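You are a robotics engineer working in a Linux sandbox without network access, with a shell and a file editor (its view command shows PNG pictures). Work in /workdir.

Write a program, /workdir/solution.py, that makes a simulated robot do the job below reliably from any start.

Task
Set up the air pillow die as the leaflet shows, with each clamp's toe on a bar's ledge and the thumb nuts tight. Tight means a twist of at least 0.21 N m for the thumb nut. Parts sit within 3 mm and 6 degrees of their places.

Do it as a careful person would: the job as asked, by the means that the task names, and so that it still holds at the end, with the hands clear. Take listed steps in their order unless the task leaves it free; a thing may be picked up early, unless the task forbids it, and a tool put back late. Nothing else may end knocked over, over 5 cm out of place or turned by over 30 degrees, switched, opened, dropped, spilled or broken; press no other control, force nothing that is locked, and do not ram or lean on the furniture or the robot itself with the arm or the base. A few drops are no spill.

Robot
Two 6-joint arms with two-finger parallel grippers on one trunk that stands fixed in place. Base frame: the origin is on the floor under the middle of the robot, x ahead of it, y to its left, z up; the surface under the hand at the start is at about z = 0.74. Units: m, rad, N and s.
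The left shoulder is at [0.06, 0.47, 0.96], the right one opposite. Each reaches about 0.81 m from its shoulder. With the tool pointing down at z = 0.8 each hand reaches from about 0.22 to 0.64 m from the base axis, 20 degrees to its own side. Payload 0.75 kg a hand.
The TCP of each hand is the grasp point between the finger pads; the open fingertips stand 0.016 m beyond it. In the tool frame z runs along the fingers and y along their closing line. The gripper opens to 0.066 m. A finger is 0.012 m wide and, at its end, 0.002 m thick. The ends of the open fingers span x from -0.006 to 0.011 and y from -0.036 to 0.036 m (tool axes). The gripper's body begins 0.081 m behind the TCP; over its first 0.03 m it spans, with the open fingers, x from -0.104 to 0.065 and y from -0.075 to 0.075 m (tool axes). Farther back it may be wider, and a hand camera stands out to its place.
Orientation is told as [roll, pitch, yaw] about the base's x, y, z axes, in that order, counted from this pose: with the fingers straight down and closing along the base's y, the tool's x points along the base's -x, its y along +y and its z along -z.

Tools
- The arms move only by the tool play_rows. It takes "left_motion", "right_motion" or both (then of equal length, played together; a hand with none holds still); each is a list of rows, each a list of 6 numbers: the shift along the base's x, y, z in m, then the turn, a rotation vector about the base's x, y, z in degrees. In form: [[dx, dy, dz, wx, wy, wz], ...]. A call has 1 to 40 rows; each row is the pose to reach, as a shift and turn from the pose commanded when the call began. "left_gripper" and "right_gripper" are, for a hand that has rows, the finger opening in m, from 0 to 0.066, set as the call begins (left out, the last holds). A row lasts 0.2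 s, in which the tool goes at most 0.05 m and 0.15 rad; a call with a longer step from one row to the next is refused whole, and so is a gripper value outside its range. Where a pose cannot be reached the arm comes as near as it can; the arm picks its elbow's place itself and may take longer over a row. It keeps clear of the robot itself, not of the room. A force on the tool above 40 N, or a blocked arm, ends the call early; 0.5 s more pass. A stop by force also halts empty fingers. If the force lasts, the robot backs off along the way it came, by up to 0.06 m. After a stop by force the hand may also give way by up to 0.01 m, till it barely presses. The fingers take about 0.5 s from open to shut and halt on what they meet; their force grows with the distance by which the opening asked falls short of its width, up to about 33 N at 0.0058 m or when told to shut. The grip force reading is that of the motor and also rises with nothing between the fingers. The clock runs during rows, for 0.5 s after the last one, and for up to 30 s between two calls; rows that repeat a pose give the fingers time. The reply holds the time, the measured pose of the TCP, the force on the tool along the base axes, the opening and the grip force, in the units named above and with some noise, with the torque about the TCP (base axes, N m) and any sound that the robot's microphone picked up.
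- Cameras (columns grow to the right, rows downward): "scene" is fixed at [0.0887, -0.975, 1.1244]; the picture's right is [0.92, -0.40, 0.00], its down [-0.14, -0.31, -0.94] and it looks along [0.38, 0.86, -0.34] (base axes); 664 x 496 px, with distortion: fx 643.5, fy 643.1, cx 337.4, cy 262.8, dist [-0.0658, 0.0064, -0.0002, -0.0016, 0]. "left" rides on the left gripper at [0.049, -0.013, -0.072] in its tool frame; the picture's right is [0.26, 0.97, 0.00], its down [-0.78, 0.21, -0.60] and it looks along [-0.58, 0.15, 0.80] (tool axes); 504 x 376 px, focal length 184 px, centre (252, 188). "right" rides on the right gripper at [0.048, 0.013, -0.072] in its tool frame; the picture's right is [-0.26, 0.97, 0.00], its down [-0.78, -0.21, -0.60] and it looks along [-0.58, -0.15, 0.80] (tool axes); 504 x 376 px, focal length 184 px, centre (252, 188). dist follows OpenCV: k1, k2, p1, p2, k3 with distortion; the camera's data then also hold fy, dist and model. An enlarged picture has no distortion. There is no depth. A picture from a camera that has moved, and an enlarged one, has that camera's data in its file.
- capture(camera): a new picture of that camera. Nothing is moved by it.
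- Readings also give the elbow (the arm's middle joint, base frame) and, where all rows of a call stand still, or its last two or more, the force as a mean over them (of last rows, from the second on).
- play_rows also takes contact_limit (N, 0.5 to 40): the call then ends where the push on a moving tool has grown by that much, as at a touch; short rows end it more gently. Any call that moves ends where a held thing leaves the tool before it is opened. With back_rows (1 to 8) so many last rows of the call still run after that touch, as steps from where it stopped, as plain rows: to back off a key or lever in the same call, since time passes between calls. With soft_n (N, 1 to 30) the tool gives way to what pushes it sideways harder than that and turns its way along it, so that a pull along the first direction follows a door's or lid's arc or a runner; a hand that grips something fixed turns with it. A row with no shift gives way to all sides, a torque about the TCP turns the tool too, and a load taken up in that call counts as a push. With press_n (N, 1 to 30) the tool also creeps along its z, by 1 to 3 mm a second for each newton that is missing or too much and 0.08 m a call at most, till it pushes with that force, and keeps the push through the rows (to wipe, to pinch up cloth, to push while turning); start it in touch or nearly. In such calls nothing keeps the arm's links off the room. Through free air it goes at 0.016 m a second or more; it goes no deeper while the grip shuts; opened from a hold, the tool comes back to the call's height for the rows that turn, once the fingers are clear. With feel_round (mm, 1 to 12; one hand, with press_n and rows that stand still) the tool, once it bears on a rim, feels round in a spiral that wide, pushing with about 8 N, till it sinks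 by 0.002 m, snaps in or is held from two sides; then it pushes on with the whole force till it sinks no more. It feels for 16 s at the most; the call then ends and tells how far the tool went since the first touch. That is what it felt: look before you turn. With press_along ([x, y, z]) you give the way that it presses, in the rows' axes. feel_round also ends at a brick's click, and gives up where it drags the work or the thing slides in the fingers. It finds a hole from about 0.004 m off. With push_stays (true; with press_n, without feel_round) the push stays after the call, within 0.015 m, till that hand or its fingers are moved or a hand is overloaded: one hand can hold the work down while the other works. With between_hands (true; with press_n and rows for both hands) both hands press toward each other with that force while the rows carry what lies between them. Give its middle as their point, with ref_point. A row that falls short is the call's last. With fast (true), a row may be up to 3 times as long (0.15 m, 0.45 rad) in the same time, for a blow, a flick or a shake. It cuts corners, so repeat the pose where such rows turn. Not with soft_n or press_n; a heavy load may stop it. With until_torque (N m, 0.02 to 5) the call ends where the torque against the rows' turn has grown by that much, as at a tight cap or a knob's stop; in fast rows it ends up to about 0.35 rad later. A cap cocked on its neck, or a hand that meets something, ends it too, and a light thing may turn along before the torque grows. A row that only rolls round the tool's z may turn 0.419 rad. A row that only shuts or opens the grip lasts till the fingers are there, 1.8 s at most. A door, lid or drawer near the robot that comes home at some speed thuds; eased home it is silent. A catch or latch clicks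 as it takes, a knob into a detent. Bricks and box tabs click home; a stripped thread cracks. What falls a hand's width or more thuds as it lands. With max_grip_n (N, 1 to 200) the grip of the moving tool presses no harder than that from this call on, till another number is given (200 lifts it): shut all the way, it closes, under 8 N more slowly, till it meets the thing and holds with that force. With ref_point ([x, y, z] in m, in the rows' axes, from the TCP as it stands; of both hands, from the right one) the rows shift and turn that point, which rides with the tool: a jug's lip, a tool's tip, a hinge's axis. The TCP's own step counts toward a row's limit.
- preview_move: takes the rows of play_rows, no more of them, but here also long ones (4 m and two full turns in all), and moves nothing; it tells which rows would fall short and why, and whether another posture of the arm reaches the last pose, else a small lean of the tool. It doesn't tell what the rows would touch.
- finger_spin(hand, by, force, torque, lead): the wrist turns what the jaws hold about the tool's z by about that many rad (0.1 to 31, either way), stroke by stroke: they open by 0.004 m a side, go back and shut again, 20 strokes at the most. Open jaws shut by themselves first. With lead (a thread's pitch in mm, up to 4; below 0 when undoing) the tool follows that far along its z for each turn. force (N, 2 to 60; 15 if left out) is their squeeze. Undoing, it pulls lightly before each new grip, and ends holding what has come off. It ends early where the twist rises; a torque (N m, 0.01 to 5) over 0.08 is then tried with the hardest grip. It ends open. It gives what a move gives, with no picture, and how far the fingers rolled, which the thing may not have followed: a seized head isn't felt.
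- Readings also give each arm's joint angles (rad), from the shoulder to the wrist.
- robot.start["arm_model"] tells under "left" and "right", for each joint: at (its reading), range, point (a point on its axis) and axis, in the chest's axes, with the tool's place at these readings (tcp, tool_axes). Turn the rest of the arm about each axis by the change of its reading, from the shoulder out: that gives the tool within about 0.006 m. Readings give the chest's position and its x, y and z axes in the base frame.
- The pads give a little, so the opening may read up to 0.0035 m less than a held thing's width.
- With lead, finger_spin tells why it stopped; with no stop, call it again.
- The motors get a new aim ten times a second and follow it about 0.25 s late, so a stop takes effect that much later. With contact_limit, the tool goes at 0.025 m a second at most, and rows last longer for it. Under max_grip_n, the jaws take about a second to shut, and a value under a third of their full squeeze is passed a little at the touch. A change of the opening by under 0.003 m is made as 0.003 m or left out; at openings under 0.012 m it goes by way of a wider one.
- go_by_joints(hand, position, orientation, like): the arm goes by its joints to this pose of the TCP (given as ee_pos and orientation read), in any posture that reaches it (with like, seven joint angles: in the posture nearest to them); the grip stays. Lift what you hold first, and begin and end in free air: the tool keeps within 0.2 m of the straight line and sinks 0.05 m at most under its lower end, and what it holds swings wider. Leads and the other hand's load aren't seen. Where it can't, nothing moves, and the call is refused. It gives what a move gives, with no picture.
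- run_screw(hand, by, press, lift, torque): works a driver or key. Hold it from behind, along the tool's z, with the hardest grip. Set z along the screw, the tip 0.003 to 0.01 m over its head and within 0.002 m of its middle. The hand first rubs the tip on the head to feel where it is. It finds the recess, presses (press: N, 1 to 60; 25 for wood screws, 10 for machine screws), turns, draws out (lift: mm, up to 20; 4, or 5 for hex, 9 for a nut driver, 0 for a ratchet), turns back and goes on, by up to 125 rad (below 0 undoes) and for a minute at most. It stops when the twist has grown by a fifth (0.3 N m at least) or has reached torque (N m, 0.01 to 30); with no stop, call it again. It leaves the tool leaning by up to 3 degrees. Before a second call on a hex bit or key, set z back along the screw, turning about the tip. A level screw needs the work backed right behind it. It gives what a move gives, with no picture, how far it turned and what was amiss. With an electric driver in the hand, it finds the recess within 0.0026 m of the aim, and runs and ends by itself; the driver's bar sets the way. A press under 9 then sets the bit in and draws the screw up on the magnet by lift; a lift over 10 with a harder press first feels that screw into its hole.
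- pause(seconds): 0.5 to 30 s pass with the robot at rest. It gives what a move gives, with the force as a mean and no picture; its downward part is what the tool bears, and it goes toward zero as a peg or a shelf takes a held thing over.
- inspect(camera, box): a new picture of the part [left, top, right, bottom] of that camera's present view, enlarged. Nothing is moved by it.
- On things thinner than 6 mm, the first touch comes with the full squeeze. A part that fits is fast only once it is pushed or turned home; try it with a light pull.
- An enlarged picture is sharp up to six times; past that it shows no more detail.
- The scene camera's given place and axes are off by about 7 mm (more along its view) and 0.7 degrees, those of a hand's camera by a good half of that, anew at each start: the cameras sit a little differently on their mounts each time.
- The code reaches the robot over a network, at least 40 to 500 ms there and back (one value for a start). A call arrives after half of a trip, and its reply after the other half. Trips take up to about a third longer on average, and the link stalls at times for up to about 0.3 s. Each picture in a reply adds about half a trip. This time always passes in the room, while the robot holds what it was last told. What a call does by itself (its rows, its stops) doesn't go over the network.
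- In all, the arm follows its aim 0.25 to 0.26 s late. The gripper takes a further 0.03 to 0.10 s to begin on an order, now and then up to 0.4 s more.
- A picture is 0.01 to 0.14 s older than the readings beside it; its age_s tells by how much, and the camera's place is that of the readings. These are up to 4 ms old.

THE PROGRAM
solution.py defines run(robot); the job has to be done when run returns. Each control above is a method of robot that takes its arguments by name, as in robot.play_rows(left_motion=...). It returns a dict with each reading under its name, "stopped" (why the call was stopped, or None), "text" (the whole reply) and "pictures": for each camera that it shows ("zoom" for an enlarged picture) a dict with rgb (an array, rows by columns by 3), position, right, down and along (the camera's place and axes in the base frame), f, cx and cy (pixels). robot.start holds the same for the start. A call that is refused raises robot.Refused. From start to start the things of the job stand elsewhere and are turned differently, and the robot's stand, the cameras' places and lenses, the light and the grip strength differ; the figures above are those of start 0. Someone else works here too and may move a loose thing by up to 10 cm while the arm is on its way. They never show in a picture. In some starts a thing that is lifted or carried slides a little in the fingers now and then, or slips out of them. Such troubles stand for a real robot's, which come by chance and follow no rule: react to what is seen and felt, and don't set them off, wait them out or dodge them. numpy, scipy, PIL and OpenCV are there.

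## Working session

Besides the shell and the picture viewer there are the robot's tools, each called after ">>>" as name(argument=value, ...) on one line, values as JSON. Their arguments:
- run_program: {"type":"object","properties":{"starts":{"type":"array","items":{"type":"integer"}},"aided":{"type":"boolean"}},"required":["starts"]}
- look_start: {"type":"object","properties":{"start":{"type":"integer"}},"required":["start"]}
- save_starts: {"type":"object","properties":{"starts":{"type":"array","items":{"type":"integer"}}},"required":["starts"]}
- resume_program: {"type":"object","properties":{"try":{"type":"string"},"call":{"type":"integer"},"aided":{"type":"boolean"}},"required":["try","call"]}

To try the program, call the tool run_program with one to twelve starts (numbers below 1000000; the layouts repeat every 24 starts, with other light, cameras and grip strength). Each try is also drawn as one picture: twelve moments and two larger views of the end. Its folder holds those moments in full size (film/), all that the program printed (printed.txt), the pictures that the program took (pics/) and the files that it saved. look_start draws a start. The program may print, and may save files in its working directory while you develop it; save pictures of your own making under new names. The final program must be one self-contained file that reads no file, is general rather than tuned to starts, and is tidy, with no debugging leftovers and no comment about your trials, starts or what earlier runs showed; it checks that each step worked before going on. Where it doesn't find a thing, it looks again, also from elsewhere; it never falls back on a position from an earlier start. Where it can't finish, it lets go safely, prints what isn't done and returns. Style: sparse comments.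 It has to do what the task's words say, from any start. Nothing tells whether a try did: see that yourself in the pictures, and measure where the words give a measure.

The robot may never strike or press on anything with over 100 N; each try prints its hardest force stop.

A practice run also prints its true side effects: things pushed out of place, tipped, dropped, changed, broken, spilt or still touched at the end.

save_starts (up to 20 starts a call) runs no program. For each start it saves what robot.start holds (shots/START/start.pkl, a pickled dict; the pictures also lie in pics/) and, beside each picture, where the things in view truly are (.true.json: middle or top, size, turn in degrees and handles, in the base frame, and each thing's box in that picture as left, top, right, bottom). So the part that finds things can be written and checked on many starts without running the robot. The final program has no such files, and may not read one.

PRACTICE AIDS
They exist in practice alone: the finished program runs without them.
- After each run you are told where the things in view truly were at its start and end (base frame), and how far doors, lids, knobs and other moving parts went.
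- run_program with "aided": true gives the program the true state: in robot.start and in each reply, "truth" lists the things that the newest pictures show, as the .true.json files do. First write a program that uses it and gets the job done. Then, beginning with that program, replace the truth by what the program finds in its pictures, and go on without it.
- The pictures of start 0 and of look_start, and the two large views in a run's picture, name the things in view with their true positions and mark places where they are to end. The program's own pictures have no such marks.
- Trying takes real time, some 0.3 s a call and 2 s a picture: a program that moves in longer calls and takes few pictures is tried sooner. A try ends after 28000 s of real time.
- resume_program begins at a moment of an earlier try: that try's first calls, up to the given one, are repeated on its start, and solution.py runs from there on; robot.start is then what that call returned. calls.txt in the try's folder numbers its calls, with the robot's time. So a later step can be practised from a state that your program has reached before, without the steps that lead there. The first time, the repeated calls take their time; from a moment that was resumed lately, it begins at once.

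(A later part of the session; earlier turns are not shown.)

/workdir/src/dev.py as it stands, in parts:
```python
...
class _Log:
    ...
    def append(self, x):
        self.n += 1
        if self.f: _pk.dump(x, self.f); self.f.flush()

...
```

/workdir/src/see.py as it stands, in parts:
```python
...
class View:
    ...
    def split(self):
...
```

```bash
cd /workdir && sed -n 1780,2290p solution.py
```

```text
    return best


LEAD = 0.00125 / (2 * PI)
TIGHT = 0.21
PATIENCE = 9000
NAMES = {"ring": "valve ring", "spot": "spot electrodes", "corner": "corner electrodes", "long": "long bars",
         "short": "short bars", "clamp": "toe clamps", "nut": "thumb nuts"}
# Where to try a part next when it does not go in.
AROUND = [(0, 0)] * 2 + [(r * math.cos(a), r * math.sin(a)) for r in (0.0013, 0.0024) for a in np.arange(6) * 7 * PI / 6]


def sits(kind, where, seat):
    off = apart(where, seat)
    return (norm(off[:2]) < 0.0025 and abs(off[2]) < 0.002 and norm(off[3:5]) < 0.07
            and (kind in ROUND or abs(off[5]) < 0.09))


class Job(Workplace):
    """Picking, seating and tightening, with a check after each."""

    def locate(self, arm, part):
        """Measure a loose part from near by; one that is not there is given up as lost."""
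        if part in self.bench.parts:
            view = closeup(self.bench, arm, part.mesh, part.pose)
            fit = view.slide(part, view.fit(part, part.pose, freedom(part, 0.4)), freedom(part, 0.4))
            colour = view.coloured(part, fit.t)
            mirroring = self.bench.level(part.centre) > TABLE
            if fit.score > 0.4 and colour > 0.6 or fit.score > 0.62 and (colour > 0.3 or mirroring):
                part.pose = fit.t
                return True
            self.bench.lose(part)
        return False

    def pick(self, move):
        arm, part, tool = move.arm, move.part, move.grasp.tool
        planned, twist = part.pose, inv(part.pose) @ move.source
        self.use(arm)
        self.travel(arm, arm.ik(self.hover(arm, move.source @ tool, 0.04), True), opening=0.066)
        self.look(arm)
        if not self.locate(arm, part) or strides(planned, part.pose, 0.004, 0.08) > 1:
            return
        part.failures += 1
        miss = arm.settle(shift(z=0.008) @ part.pose @ twist @ tool, 0.0015, 0.003, 0.01, 3, opening=move.opening)
        if miss[2] < 0.005 and self.locate(arm, part):
            miss = arm.settle(part.pose @ twist @ tool, 0.001, 0.001, 0.003, 8)
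            if miss[2] < 0.003:
                arm.jaws(0)
                if abs(arm.opening - move.grasp.width + 0.0005) < (0.0045 if move.target is None else 0.002):
                    off = apart(inv(part.pose @ twist) @ arm.pose, tool, PAD[:3, 3])
                    arm.held, arm.grasp = part, nudge(tool, off * [1, 0, 1, 0, 1, 0], PAD[:3, 3])
                    arm.load = MASS[part.kind]
                    part.failures, part.flat = part.failures - 1, move.target is not None
                    self.bench.parts.remove(part)
                else:
                    if arm.opening < 0.003 and part.failures > 2:
                        self.bench.lose(part)
                    arm.jaws(min(max(move.opening, arm.opening + 0.008), 0.066))
        if not arm.held:
            self.rise(arm)

    def regard(self, arm):
        """Measure how the part lies in the fingers; tells whether that is clear."""
        part, tool = arm.held, arm.pose
        where, pad = tool @ inv(arm.grasp), (tool @ PAD)[:3, 3]
        view = closeup(self.bench, arm, part.mesh, where)
        ahead = np.cross(tool[:3, 1], [0, 0, 1])
        axes = np.array([ahead / norm(ahead), tool[:3, 1], np.cross(ahead, tool[:3, 1]) / norm(ahead)]).T
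        lever = np.cross(axes.T, apply(where, part.mesh.centre) - pad).T
        jac = np.block([[axes, lever], [np.zeros((3, 3)), axes]])
        firm, loose = (jac @ np.diag(np.square(s)) @ jac.T for s in ([0.002, 0.0006, 0.0004, 0.015, 0.04, 0.04],
                                                                     [0.008, 0.0006, 0.006, 0.02, 0.3, 0.15]))
        best, other = view.fit(part, where, firm, 0.003), view.fit(part, where, loose, 0.006)
        if max(best.score, other.score) < 0.62:
            frame = pose(axes, pad)
            starts = [frame @ shift(x, 0, z) @ ry(a) @ inv(frame) @ where
                      for x in (0, -0.006, 0.006) for z in (0, -0.005) for a in (0, -0.25, 0.25)]
            other = max([other] + [view.fit(part, t, loose) for t in starts], key=lambda f: f.score)
        if other.score > best.score + 0.06:
            best = other
        best = view.slide(part, best, firm if best.score > 0.55 else loose)
        if best.score > 0.42:
            arm.grasp = inv(best.t) @ tool
        return best.score > 0.42

    def let_go(self, arm, room):
        part, arm.held, arm.load = arm.held, None, 0.0
        part.pose = arm.pose @ inv(arm.grasp)
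        self.bench.parts.append(part)
        arm.jaws(min(arm.opening + room, 0.066))
        self.rise(arm, 0.03)
        return part

    def set_down(self, arm, target):
        part = arm.held
        arm.settle(shift(z=0.006) @ target @ arm.grasp, 0.002, 0.003, tries=2)
        arm.follow(arm.line(shift(z=-0.0015) @ target @ arm.grasp, 0.003), False)
        self.let_go(arm, 0.012).pose = target
        if not part.flat or target[2, 2] < 0.999:
            self.bench.lose(part)

    def deliver(self, arm, seat, may_seat=True):
        """Bring the held part to its seat, or to a place from which it can be taken better."""
        part = arm.held
        off = np.abs(apart(arm.pose @ inv(arm.grasp), seat))
        if may_seat and part.kind == "corner" and part.failures < 5 and (off < [0.003, 0.009, 0.002, 0.07, 0.07, 0.35]).all():
            self.regard(arm)
            self.shove(arm, seat)
            return self.release(arm, seat)
        self.rise(arm)
        may_seat &= self.regard(arm) and (part.kind not in ROUND or norm((arm.grasp @ PAD)[:2, 3]) < 0.005)
        grasp, move = arm.grasp, Plan(self.bench, self.arms, part, seat).from_hand(arm, may_seat)
        if move is None:
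            move = Move(0, arm, part, part.pose, False)
        self.travel(arm, arm.ik(self.hover(arm, move.target @ arm.grasp), True))
        self.look(arm)
        self.regard(arm)
        if strides(grasp, arm.grasp, 0.003, 0.08) > 1:
            return
        if not move.seated:
            if clearance(self.bench.boxes()[2:], move.target, part_points(part)) > 0.002 or move.target is part.pose:
                self.set_down(arm, move.target)
        elif self.insert(arm, move.target, seat):
            self.release(arm, seat)
        else:
            part.failures += 1
            self.blame(part, seat)
            self.deliver(arm, seat, False)

    def release(self, arm, seat):
        """Let go at the seat and see that the part sits; what it may have pushed is to be checked too."""
        part = self.let_go(arm, 0.0085 if arm.held.kind == "nut" else 0.0065)
        part.seat = seat
        self.check(part)
        for other in self.bench.parts if part.kind in SLIDES or part.seat is None else []:
            if other is not part and clearance(other.boxes(), seat, part_points(part)) < 0.006:
                other.doubted = self.bench.presume(other, 0.008, 0.002)

    def check(self, part):
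        """Leave a part counted as seated only if it is seen to sit."""
        sitting, part.doubted = self.confirm(part, part.seat), False
        if not sitting:
            part.seat, part.flat, part.failures = None, False, part.failures + 1
        if sitting is None:
            self.bench.lose(part)

    def gap(self, kind, seat):
        """The corners at the ends of a bar's seat, and by how much each stands back from the bar's end."""
        out = []
        for corner in (p for p in self.bench.parts if p.kind == "corner" and p.seat is not None and kind in BARS):
            ends = apply(inv(seat) @ corner.pose @ shift(-0.03) @ rz([PI / 4, -PI / 4]), [[0.025, 0, 0], [0.035, 0, 0]])
            out += [(end[0, 1], corner, np.abs(end[:, 1]).min() - MESH[kind].verts[:, 1].max())
                    for end in ends if np.abs(end[:, 0]).max() < 0.012]
        return [item[1:] for item in sorted(out, key=lambda item: item[0])]

    def blame(self, part, seat):
        """After a part has not gone in, look again at its neighbours; give a bar more room if it needs it."""
        gap = self.gap(part.kind, seat)
        self.bench.doubt(seat[:3, 3], 0.065)
        if gap and (sum(room for _, room in gap) < -0.001 or part.failures % 3 == 0):
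            min(gap, key=lambda item: item[1])[0].seat = None

    def dip(self, arm, target, seat):
        """Bring a bar between its corners, one end first; gives the pose to go on to, or None."""
        kind, grasp, half = arm.held.kind, arm.grasp, arm.held.mesh.verts[:, 1].max()
        gate, gap = ENTRY[kind] - target[2, 3] + seat[2, 3], [room for _, room in self.gap(kind, seat)]
        room = dict(zip((-1, 1), gap if len(gap) == 2 else (0.0008, 0.0008)))

        def at(end, height, along, drop=0.005):
            return shift(z=gate + height) @ target @ shift(y=end * along) @ rx(-end * drop / half) @ arm.grasp

        cost = {end: rate(arm, self.bench.boxes(), at(end, 0, 0)[None], arm.opening, arm.load, -0.003)[0] for end in room}
        for end in sorted((e for e in room if cost[e] <= min(cost.values()) + 5), key=lambda e: cost[e] + 1000 * room[e]):
            first, last = room[end] - 0.0031, 0.0018 - room[-end]
            arm.settle(at(end, 0.012, first), 0.0008, 0.003, tries=6)
            if arm.settle(at(end, 0.0005, first), 0.002, 0.0015, 0.003, 3)[2] < 0.003:
                across = at(end, 0.0005, max(first, last))
                for _ in range(2):
                    arm.follow(arm.line(across, 0.002), False)
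                for height, drop in ((-0.0015, 0.0035), (-0.005, 0.002), (-0.01, 0)):
                    arm.follow(arm.line(at(end, height, last - 0.0003, drop), 0.002), False)
            self.regard(arm)
            slid = strides(grasp, arm.grasp, 0.004, 0.12) > 1
            ends = apply(inv(target) @ arm.pose @ inv(arm.grasp), [[0, half, 0], [0, -half, 0]])
            if ends[:, 2].max() < gate - 0.0035 and not slid:
                return target @ shift(y=end * (max(room[end], last) - room[-end]) / 2)
            arm.follow(arm.line(shift(z=0.012) @ arm.pose, 0.004))
            if slid:
                break

    def insert(self, arm, target, seat):
        """Lower the held part past each edge that can stop it."""
        kind = arm.held.kind
        gate, offsets, above = ENTRY[kind] - target[2, 3] + seat[2, 3], AROUND, 0.0065
        if kind in BARS:
            target, gate, offsets, above = self.dip(arm, target, seat), ENTRY["corner"], AROUND[:8], 0.005
        if target is None:
            return False
        if kind == "corner" and any(p.kind in BARS and p.seat is not None for p in self.bench.parts):
            # Held farther out, a corner passes the bars' ends.
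            for height in (0.04, 0.022):
                arm.settle(shift(z=height) @ target @ shift(0.003) @ arm.grasp, 0.001, 0.003, tries=3)
        depth, height, grasp = max(gate - 0.011, -0.002), gate, arm.grasp
        for k, offset in enumerate(offsets):
            aim = target @ shift(*offset)
            if k:
                arm.follow(arm.line(shift(z=max(gate - height, 0) + above) @ arm.pose, 0.004))
                if k % 4 == 1 or kind in BARS:
                    self.look(arm)
                    self.regard(arm)
                if strides(grasp, arm.grasp, 0.004, 0.1) > 1 or k > 2 and height > gate + 0.004:
                    return False
            goal = aim @ arm.grasp
            arm.settle(shift(z=max(gate, height) + above) @ goal, 0.0006, 0.0025, tries=14)
            for press in (0, 0.003):
                arm.follow(arm.line(shift(z=depth - press) @ goal, 0.003), False)
                height = arm.miss(goal)[2]
                if height < max(min(depth + 0.004, gate - 0.004), 0.001) or height > gate + 0.004:
                    break
            if height < max(gate - 0.0035, 0.002):
                break
        else:
            return False
        if kind in BARS and abs(apart(target, seat)[4]) > 0.07:
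            self.tuck(arm, aim, seat)
        elif kind == "nut":
            self.start_thread(arm, seat, aim)
        elif kind in SLIDES:
            self.shove(arm, target)
        elif depth > 0:
            arm.follow(arm.line(shift(z=-0.001) @ goal, 0.003), False)
        return True

    def shove(self, arm, target):
        """Slide the held part along the groove to its place."""
        lead = along = 0.0
        for _ in range(6):
            last, along = along, apart(arm.pose @ inv(arm.grasp), target)[1]
            if abs(along) < (0.0007 if arm.held.kind in BARS else 0.0004):
                break
            lead = np.clip(lead - 0.6 * along, -0.003, 0.003) * (along * last > 0)
            arm.follow(arm.line(shift(z=0.001) @ target @ shift(y=lead) @ arm.grasp, 0.003), False)

    def tuck(self, arm, target, seat):
        """Draw a leaning bar's foot toward its low side, so that the high side comes off the groove's rim."""
        low = seat[:3, 0] * np.sign(apart(target, seat)[4])
        for pull in (0.002, 0.003, 0.004):
            goal = shift(*low * pull) @ target @ arm.grasp
            arm.follow(arm.line(shift(z=0.001) @ goal, 0.002) + arm.line(shift(z=-0.002) @ goal, 0.002, goal), False)
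            if arm.miss(goal)[2] < 0.0012:
                break

    def find_near(self, arm, part, seat):
        """The pose of a part that was let go at its seat, or None."""
        kind, yaw = part.kind, 0.001 if part.kind in ROUND else 0.06
        arm.jaws(0.066)
        self.look(arm)
        view = closeup(self.bench, arm, part.mesh, seat)
        home = seat @ shift(z=ENTRY[kind] * (kind == "nut"))
        best = view.fit(part, home, [0.0015, 0.0015, 0.002 if kind == "nut" else 0.0005, 0.015, 0.015, yaw], 0.003)
        starts = [home, part.pose, home @ shift(z=0.005)]
        if kind == "clamp":
            starts += [seat @ rz(a) for a in (-0.1, 0.1)]
            starts += [seat @ shift(z=0.003) @ rz(a) @ ry(-0.08) for a in np.radians([-30, -20, -10, 10, 20, 30])]
        if best.score < 0.42:
            beside = slide_search(view.pic, part.mesh, inv(view.cam) @ home, view.pic.f / 10, view.others(part))
            starts += [view.cam @ t for _, t in beside]
        other = max((view.fit(part, t, [0.002, 0.002, 0.003, 0.1, 0.1, 2 * yaw], 0.003) for t in starts), key=lambda f: f.score)
        if other.score > best.score + (0.13 if kind in BRASS else 0.05):
            best = other
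        if kind == "corner":
            best = view.slide(part, best, [0.0015, 0.0015, 0.001, 0.02, 0.02, yaw])
        if best.score > 0.42:
            return best.t

    def confirm(self, part, seat):
        """Look whether a part sits, and push a clamp straight; tells None if the part is not there."""
        sides = []
        for attempt in range(12):
            where = self.find_near(self.active, part, seat)
            if where is None and self.inspect(seat[:3, 3], 0.16, attempt):
                where = self.find_near(self.active, part, seat)
            if where is None:
                return None
            part.pose, off = where, apart(where, seat)
            if part.kind == "nut":
                return norm(off[:2]) < 0.0035 and norm(off[3:5]) < 0.1
            if part.kind == "corner" and abs(off[1]) > 0.001 * (1 + part.doubted) + 0.0004 * part.failures:
                return False
            if part.kind != "clamp" or norm(off[:2]) > 0.003 or attempt == 11:
                return sits(part.kind, where, seat)
            if sits("clamp", where, seat) and abs(off[5]) < 0.05 + 0.005 * attempt:
                return True
            side = np.sign(off[3] if abs(off[3]) > 0.07 else off[5])
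            if not self.straighten(part, seat, side, 0.001 * min(sides.count(side), 5)):
                return sits("clamp", where, seat)
            sides.append(side)

    def straighten(self, clamp, seat, side, extra):
        """Push a clamp whose heel stands out to one side, by the heel if that is in reach, else by the toe."""
        boxes, lift = self.bench.boxes(clamp), np.clip(2 * apart(clamp.pose, seat)[2], 0, 0.004)
        for side, *where in ((side, (0.008, 0.011), (0.0055, 0.004 + lift), 0.0095 + lift),
                             (-side, (-0.02, -0.015, -0.011), (0.003, 0.005), 0.0085)):
            (poses, own), out = pushes(seat, side, *where), seat[:3, 1] * side
            stand = 0.005 + max((apply(clamp.pose, [[x, 0, 0] for x in where[0]]) - seat[:3, 3]) @ out)
            back = shift(*out * stand)
            cost = own + [np.maximum(*(rate(arm, boxes, t, 0, least=-0.001) for t in (poses, back @ poses))) for arm in self.arms]
            if np.isfinite(cost.min()):
                arm, goal = self.arms[cost.min(1).argmin()], poses[cost.min(0).argmin()]
                self.use(arm)
                self.travel(arm, arm.ik(self.hover(arm, back @ goal), True), opening=0.0)
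                arm.settle(back @ goal, 0.001, 0.001)
                for way in [*np.arange(stand - 0.003, -extra, -0.003), -0.002 - extra, -0.002 - extra]:
                    arm.follow(arm.line(shift(*out * way) @ goal, 0.0015), False)
                arm.follow(arm.line(shift(z=0.002) @ back @ goal, 0.005))
                self.rise(arm, 0.03)
                return True
        return False

    def orbit(self, arm, seat, tool, height, begin, end, lead=LEAD):
        """Lead the hand round a stud, rising or sinking with the thread."""
        angles = np.linspace(begin, end, int(abs(end - begin) / 0.13) + 2)[1:]
        heights = np.maximum(height + lead * (angles - begin), 0)
        arm.follow(list(arm.ik(seat @ shift(z=heights) @ rz(angles) @ tool)), lead == 0)
        return heights[-1]

    def start_thread(self, arm, seat, target):
        height, begin = ENTRY["nut"] - 0.0015, heading(inv(seat) @ target)
        poses = seat @ shift(z=ENTRY["nut"] - 0.0005) @ rz(begin - CIRCLE) @ arm.grasp
        free = np.isfinite(rate(arm, self.bench.boxes(), poses, WIDTH["nut"] + 0.008, least=-0.001))
        free[1:] &= np.abs(np.diff(arm.ik(poses)[:, 5])) < 1
        self.orbit(arm, seat, arm.grasp, height, begin, begin - CIRCLE[max(np.append(free, False).argmin() - 3, 0)])

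    def nut_height(self, arm, nut, guess):
        view = closeup(self.bench, arm, nut.mesh, nut.seat @ shift(z=guess))
        fit = max((view.fit(nut, nut.seat @ shift(z=z), [0.0004, 0.0004, 0.002, 0.01, 0.01, 0.001], 0.002)
                   for z in (guess, 0, 0.003, 0.006)), key=lambda f: f.score)
        height = max(apart(fit.t, nut.seat)[2], 0) if fit.score > 0.4 else guess
        nut.pose = nut.seat @ shift(z=height)
        return height

    def tighten(self, nut):
        """Run a nut down, see that its clamp is still straight, and turn on till the twist is felt."""
        seat, boxes = nut.seat, self.bench.boxes(nut)
        own = np.array([g.cost for g in TURNING]) * (1 + nut.low) + luck(nut, len(TURNING))
        _, arm, tool, begin, span = min(
            ((cost + extra, arm, g.tool, begin, span) for arm in self.arms
             for g, extra, cost, begin, span in zip(TURNING, own, *sweeps(arm, boxes, seat, tools_of(TURNING), -0.001))),
            key=lambda way: way[0])
        if span == 0:
            return
        height, wide, end = apart(nut.pose, seat)[2], WIDTH["nut"] + 0.008, begin - span
        enough, floor = 0.25 / tool[2, 2] ** 2, -1 if nut.low else 0.0012
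        self.use(arm)
        self.travel(arm, arm.ik(self.hover(arm, seat @ shift(z=height) @ rz(begin) @ tool), True), opening=0.066)
        self.look(arm)
        first = height = self.nut_height(arm, nut, height)
        turned = seen = 0.0
        while turned < 30 and nut.felt < enough and height > floor:
            if turned:
                self.orbit(arm, seat, tool, height + 0.003, end, begin, 0)
            arm.settle(seat @ shift(z=height + 0.0003) @ rz(begin) @ tool, 0.001, 0.0012, opening=wide)
            if turned > seen + (2.5 if height > 0.001 else 1):
                seen, height = turned, self.nut_height(arm, nut, height)
            arm.jaws(0)
            if abs(arm.opening - WIDTH["nut"]) > 0.003:
                nut.doubted, nut.failures = True, nut.failures + 1
                break
            angle = begin
            while angle > end + 0.01 and nut.felt < enough and height > floor:
                step = min(max((height - (0.0005 if nut.low else 0.0009)) / LEAD, 0.1), angle - end)
                try:
                    height, angle, turned = self.orbit(arm, seat, tool, height, angle, angle - step), angle - step, turned + step
                except Upset:
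                    # Fingers slide off a nut that will turn no further.
                    nut.felt += 0.15 * (height < 0.0005 and arm.opening < 0.007)
                    raise
                # Turning on past the thread's end can only be the fingers skidding at full squeeze.
                nut.felt += max(arm.twist() - TIGHT, 0) * (height < 0.0007) + 0.035 * step * (height == 0)
                if abs(arm.opening - WIDTH["nut"]) > 0.0015:
                    break
            arm.jaws(wide)
        arm.jaws(wide)
        self.rise(arm, 0.03)
        height = self.nut_height(arm, nut, height)
        nut.felt *= height < 0.0008
        nut.tight = nut.felt >= enough
        if turned >= 30 and height > max(first - 0.0015, 0.002):
            # The thread has not taken: the nut may be upside down.
            nut.seat, nut.rivals = None, [(nut.pose, False), (nut.pose @ shift(z=0.017) @ rx(PI), False)]
        elif not nut.low and height < 0.002:
            clamp = min((p for p in self.bench.parts if p.kind == "clamp"), key=lambda p: norm(p.centre - nut.centre))
            self.confirm(clamp, clamp.seat)
            nut.low = True

    def recover(self):
        arm, bench, part = self.active, self.bench, self.active.held
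        if part:
            part.pose = arm.pose @ inv(arm.grasp)
            if arm.dropped():
                arm.held, arm.load = None, 0.0
                bench.doubt(part.centre, 0.06)
                if bench.presume(part, 0.012, 0.06):
                    bench.parts.append(part)
                else:
                    part.pose[2, 3] = 0
                    bench.lose(part)
            elif part.kind == "nut" and bench.presume(part, 0.0035, ENTRY["nut"] + 0.0025):
                # The thread may have taken it already.
                self.let_go(arm, 0.0085)
        if not arm.held:
            arm.jaws(min(arm.opening + 0.012, 0.066))
        self.rise(arm, 0.01)

    def find(self, kind):
        """Search from ever nearer till what was mislaid, or is missing of this kind, is found."""
        bench = self.bench
        bench.mislaid |= {kind} & set(bench.missing())
        place = bench.last_seen
        for variant, radius in ((0, 2), (1, 0.16), (2, 0.16), (4, 2), (5, 2)):
            # It may have been taken for another part: one near by, or one of its colour.
            colours = {k in BRASS for k in bench.mislaid}
            for part in bench.loose() if colours else []:
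                if variant == 4 and norm(part.centre - place) < 0.12 or variant == 5 and (part.kind in BRASS) in colours:
                    bench.lose(part)
            self.search(place, variant, radius)
        bench.sought = True

    def next_move(self, kind, seat):
        """What has fallen or lies on the plate is taken first."""
        bench = self.bench
        loose = [p for p in bench.loose() if p.kind == kind]
        astray = [p for p in loose if p.fallen or not p.flat or bench.level(p.centre) > TABLE]
        blockers = bench.blockers(kind, seat)
        for part in sorted(blockers or astray, key=lambda p: (p.failures // 4, norm(p.pose[:3, 3] - seat[:3, 3]))):
            move = (not part.fallen and choose(bench, self.arms, [part], seat)) or rescue(bench, self.arms, part)
            if move:
                return move
        others = [p for p in loose if p not in astray and not blockers]
        return choose(bench, self.arms, others, seat) or next(filter(None, (rescue(bench, self.arms, p) for p in others)), None)

    def advance(self, kind, seat):
        """Do the next thing that an open seat needs; tells whether there is one."""
        bench, holder = self.bench, next((a for a in self.arms if a.held), None)
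        doubted = [p for p in bench.parts if p.doubted and p.seat is not None]
        unsure = [p for p in bench.parts if p.rivals]
        if holder:
            self.deliver(holder, seat, holder.held.kind == kind)
        elif bench.mislaid and not bench.sought:
            self.find(kind)
        elif unsure:
            self.size_up(unsure[0])
        elif doubted:
            self.inspect(doubted[0].centre, 0.18)
            self.check(doubted[0])
        elif bench.seated(seat):
            self.tighten(bench.seated(seat))
        else:
            move = self.next_move(kind, seat)
            if move:
                self.pick(move)
            elif bench.blockers(kind, seat):
                part = bench.blockers(kind, seat)[0]
                if part.failures % 2:
                    part.seat, part.doubted = seat, True
                else:
                    bench.lose(part)
            else:
                for part in [p for p in bench.loose() if p.kind == kind]:
                    bench.lose(part)
                self.find(kind)
                return bool(bench.seated(seat) or self.next_move(kind, seat))
        return True

    def open_seats(self):
        return [(kind, seat) for kind in COUNT for seat in SEATS[kind]
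                if not self.bench.seated(seat) or kind == "nut" and not self.bench.seated(seat).tight]

    def attempt(self, step, *args):
        """Tells whether a step came off, or None if it was upset."""
        try:
            if self.upset:
                self.recover()
            self.upset = False
            return step(*args)
        except (Upset, ValueError, IndexError, cv2.error):
            self.upset = True

    def work(self):
        tries = collections.Counter()
        while self.open_seats() and self.active.reply["time_s"] < PATIENCE:
            kind, seat = self.open_seats()[0]
            tries[id(seat)] += 1
            if tries[id(seat)] > 50 or self.attempt(self.advance, kind, seat) is False:
                break

    def finish(self):
        if self.active and self.active.held:
            self.deliver(self.active, SEATS[self.active.held.kind][0], False)
        if not any(arm.held for arm in self.arms):
            self.use(None)
        return self.active is None


def run(robot):
    job = Job(robot)
    if any(job.attempt(job.begin) for _ in range(3)):
        job.work()
    clear = any(job.attempt(job.finish) for _ in range(10))
    undone = [*dict.fromkeys(NAMES[kind] for kind, _ in job.open_seats())] + ["clearing the hands"] * (not clear)
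    print("Not done: " + ", ".join(undone) + "." if undone else "The die is set up and its nuts are tight.")
```

```bash
cd /workdir && python - <<'EOF'
import glob, numpy as np, cv2
from PIL import Image
for name,ss in (('a',(183,188,190,194)),):
    rows=[]
    for s in ss:
        im=np.array(Image.open('runs/049_start%d/film.png'%s).convert('RGB'))[:600]
        cv2.putText(im,str(s),(60,22),0,0.8,(255,255,0),2)
        rows.append(im)
    Image.fromarray(np.vstack(rows[:2])).save('tmp/a.png')
    Image.fromarray(np.vstack(rows[2:])).save('tmp/b.png')
EOF
grep -n "def twist" -A14 solution.py
```

```text
697:    def twist(self):
698-        """The torque that holds back a clockwise turn about the vertical, from the last joint's effort and lag."""
699-        axis = read_pose(self.reply, self.hand)[:3, 2]
700-        return (axis @ self.reply[self.hand + "_wrist_torque"] + 8.5 * (self.q[5] - self.aim[5])) / 2 / axis[2]
701-
702-    def shot(self, box=None):
703-        if box is None:
704-            return self.robot.capture(camera=self.hand)["pictures"][self.hand]
705-        return self.robot.inspect(camera=self.hand, box=[int(b) for b in box])["pictures"]["zoom"]
706-
707-    def picture(self, box=None):
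708-        pic = Picture(self.shot(box))
709-        pic.hide_fingers(self.tool, self.opening)
710-        if box is None:
711-            self.frame = pic
```

View /workdir/tmp/a.png

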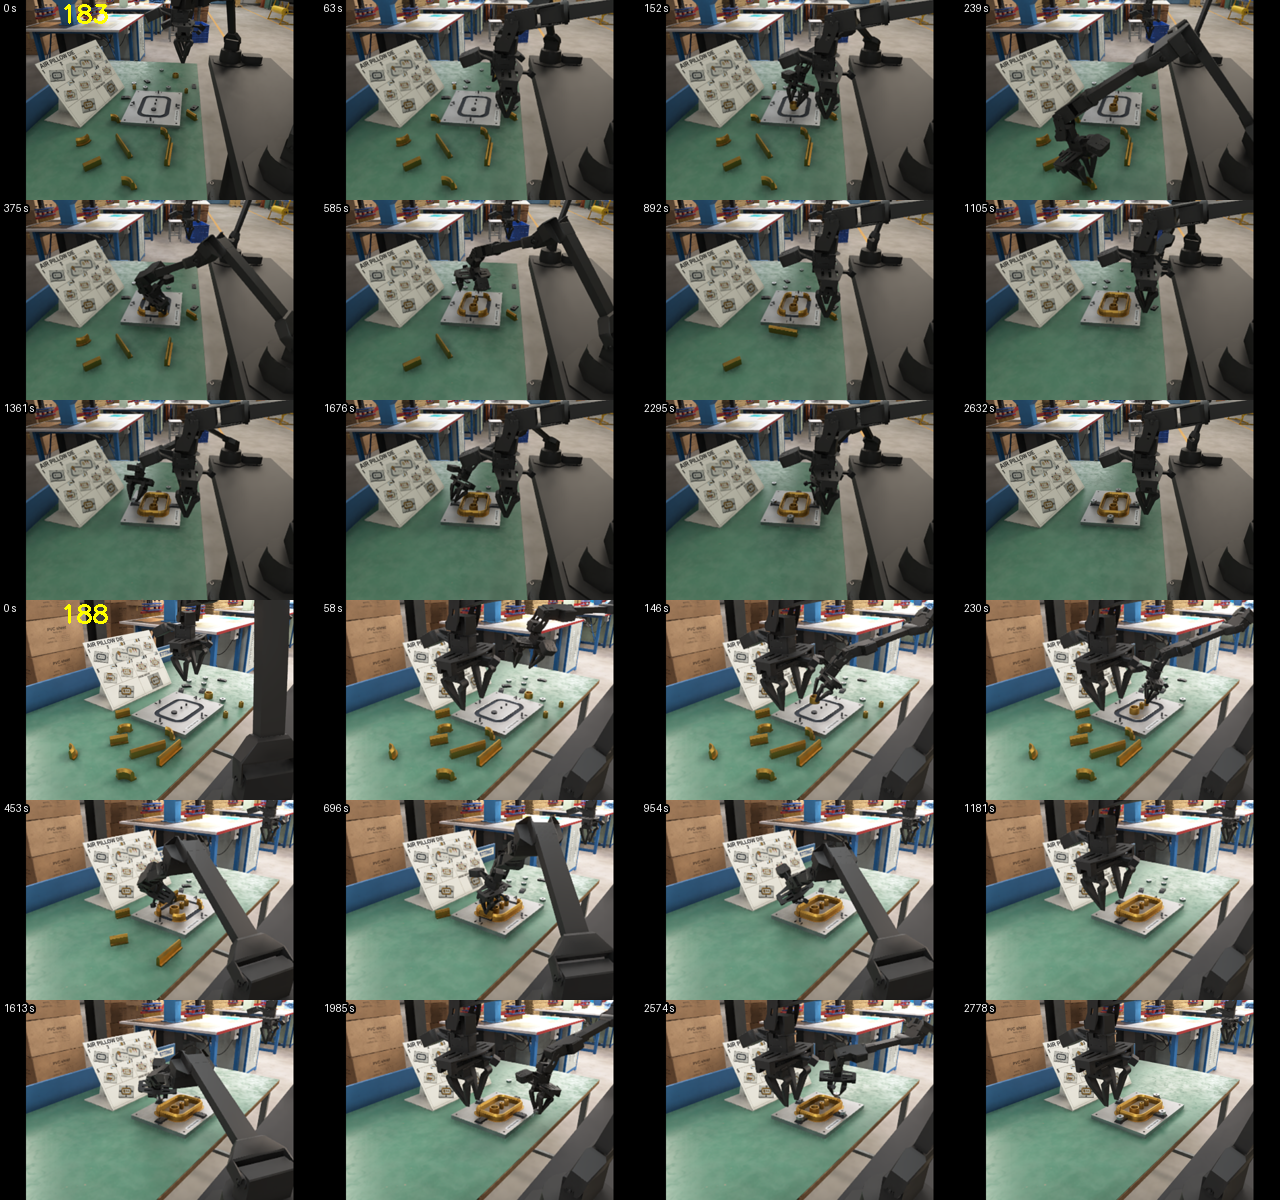

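View /workdir/tmp/b.png

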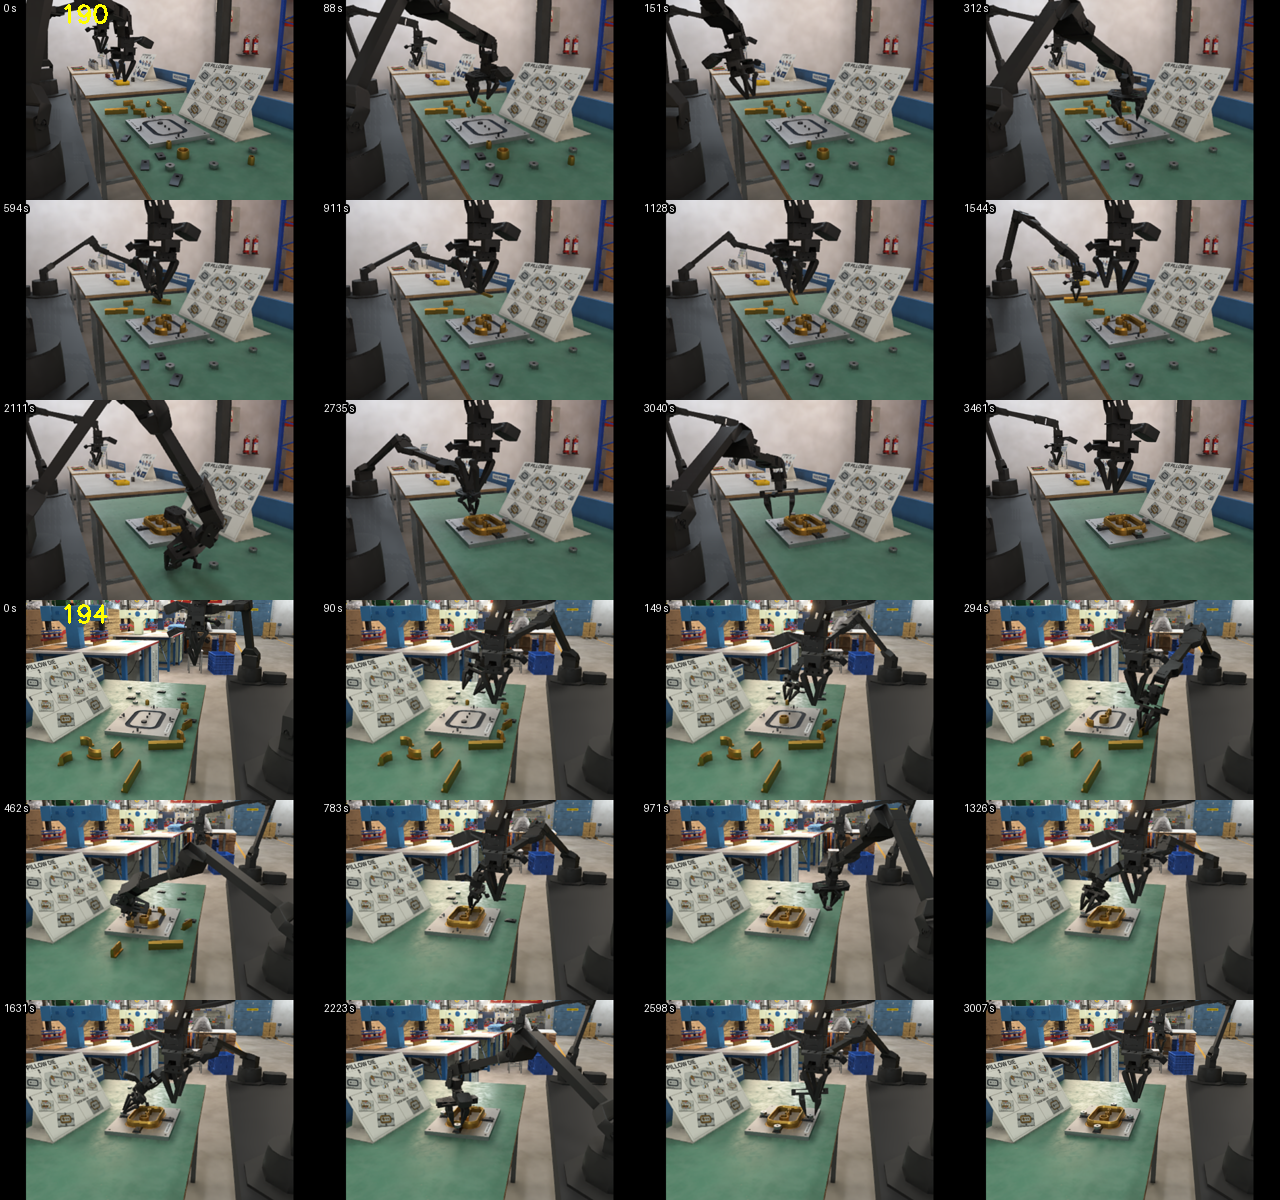

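```bash
cd /workdir && cat runs/049_start183/pics/$(ls runs/049_start183/pics | grep json | sed -n 40p); echo; python - <<'EOF'
import glob, json, numpy as np, cv2, os
from PIL import Image
def sheet(s,t0,t1,out,n=30):
    d='runs/049_start%d'%s
    calls=[l.split() for l in open(d+'/calls.txt')]
    times=[float(c[1]) for c in calls if c[3] in('capture','inspect')]
    fs=sorted([f for f in glob.glob(d+'/pics/*.png') if int(os.path.basename(f).split('_')[0])>0],key=lambda f:int(os.path.basename(f).split('_')[0]))
    print(s,len(times),len(fs))
    if len(times)!=len(fs):
        ks=np.array([int(os.path.basename(f).split('_')[0]) for f in fs],float)
        times=[float(calls[min(len(calls)-1,int(k*len(calls)/ks[-1]))][1]) for k in ks]
    sel=[(t,f) for t,f in zip(times,fs) if t0<t<t1 and 'zoom' not in f]
    print(len(sel))
    sel=[sel[int(i)] for i in np.linspace(0,len(sel)-1,min(n,len(sel)))]
    tiles=[]
    for t,f in sel:
        im=cv2.resize(np.array(Image.open(f).convert('RGB')),(280,209),interpolation=cv2.INTER_AREA)
        cv2.putText(im,'%d %s'%(t,os.path.basename(f)[:-4]),(3,15),0,0.5,(255,255,0),1)
        tiles.append(im)
    while len(tiles)%5: tiles.append(tiles[0]*0)
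    Image.fromarray(np.vstack([np.hstack(tiles[i:i+5]) for i in range(0,len(tiles),5)])).save(out)
sheet(183,560,930,'tmp/a.png')
sheet(190,540,1500,'tmp/b.png')
EOF
```

```text
{"position": [0.6185, 0.4055, 1.0218], "right": [-0.9255, -0.3777, 0.0269], "down": [-0.3333, 0.8465, 0.4153], "along": [-0.1796, 0.3754, -0.9094], "f": 183.8, "cx": 252.0, "cy": 188.0, "age_s": 0.025}
183 400 400
30
190 403 403
26
```

View /workdir/tmp/a.png

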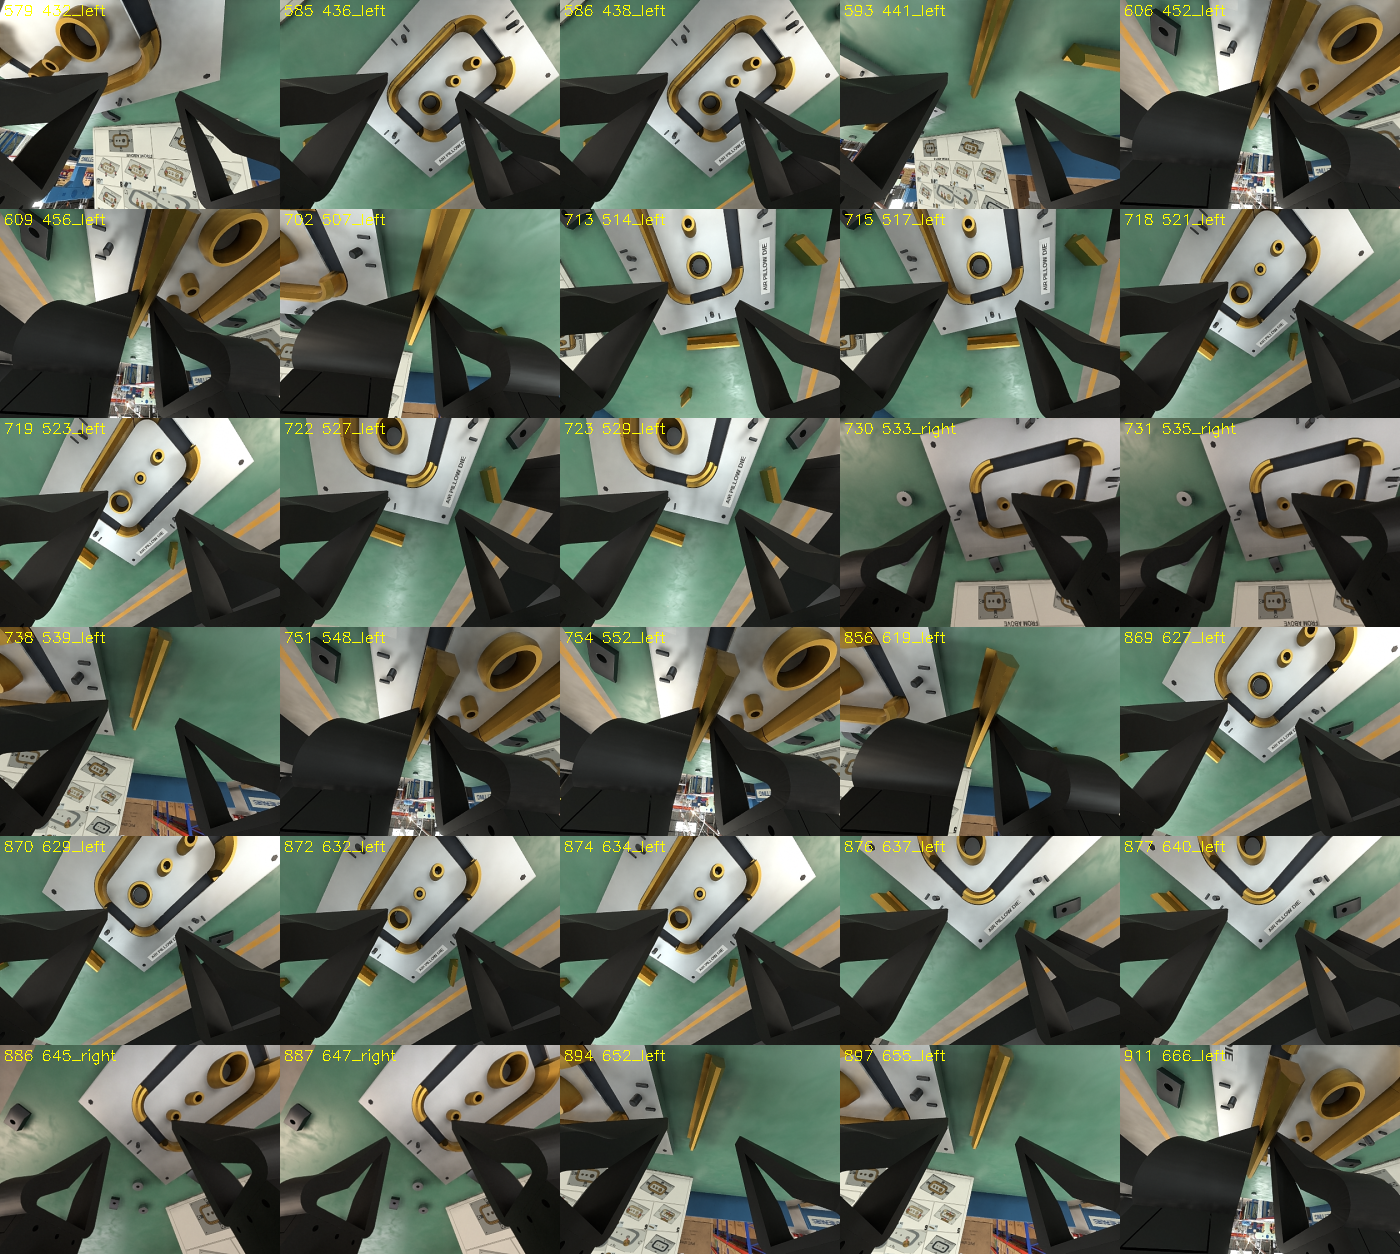

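View /workdir/tmp/b.png

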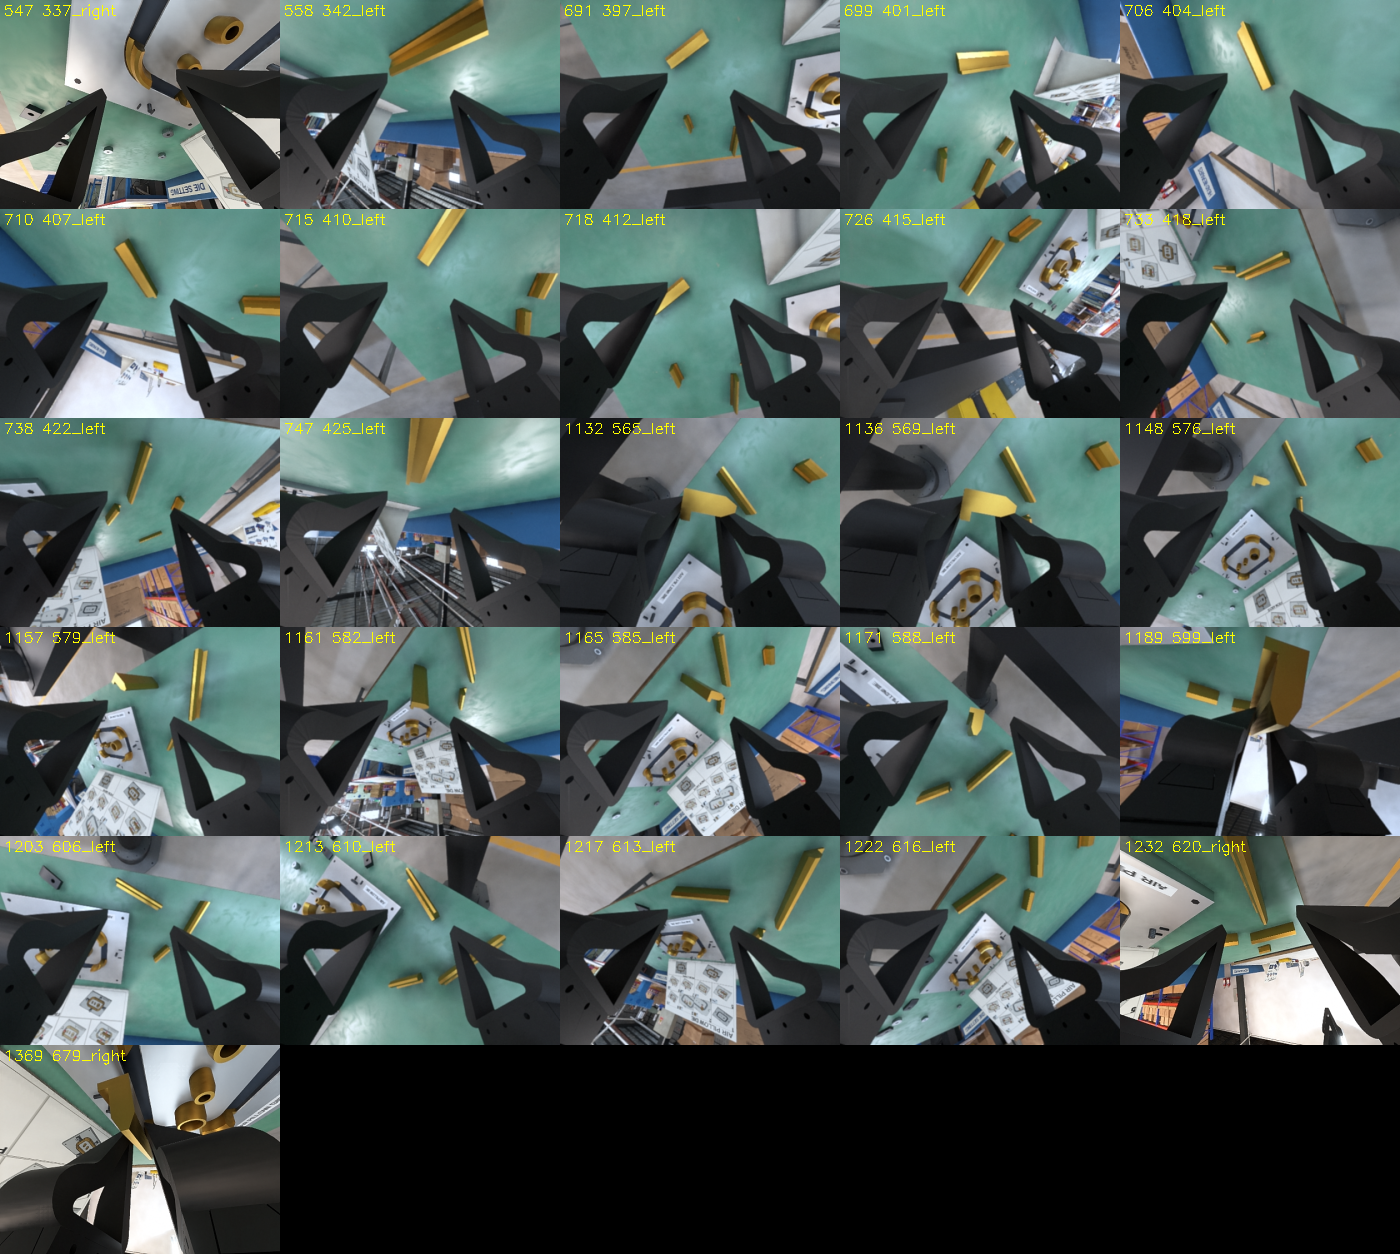

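```bash
cd /workdir && cmp solution.py runs/049_start194/solution.py && echo "same as tried"; python -m py_compile solution.py && echo compiles; grep -nE "open\(|pickle|np\.load|imread|imwrite|truth|dbg|print\(|sleep|^import|^from" solution.py; echo; grep -nE "^\s*#|  # " solution.py
```

```text
same as tried
compiles
2:import collections
3:import contextlib
4:import functools
5:import itertools
6:import math
8:import cv2
9:import numpy as np
10:from scipy.spatial.transform import Rotation
2290:    print("Not done: " + ", ".join(undone) + "." if undone else "The die is set up and its nuts are tight.")

243:# Each part stands on its frame's origin; x points to the ledge of an electrode and the heel of a clamp.
260:# Cross-sections of a finger in the tool frame, from the tip back: z, x from, x to, y from, y to.
483:# Torque at which the shoulder nears the end of its strength.
512:    # Doubt in the base's pose, the joints' zeros, their flex and the camera's mount.
735:# The ways in which a part can lie, upright first, and about how many fresh grips it takes to stand it up.
1429:# How near to a part's foot the fingertips may come.
1431:# How far above its seat a part first meets what guides it.
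1488:        # The robot keeps off itself by its own readings.
1788:# Where to try a part next when it does not go in.
1979:            # Held farther out, a corner passes the bars' ends.
2154:                    # Fingers slide off a nut that will turn no further.
2157:                # Turning on past the thread's end can only be the fingers skidding at full squeeze.
2168:            # The thread has not taken: the nut may be upside down.
2188:                # The thread may have taken it already.
2200:            # It may have been taken for another part: one near by, or one of its colour.
```

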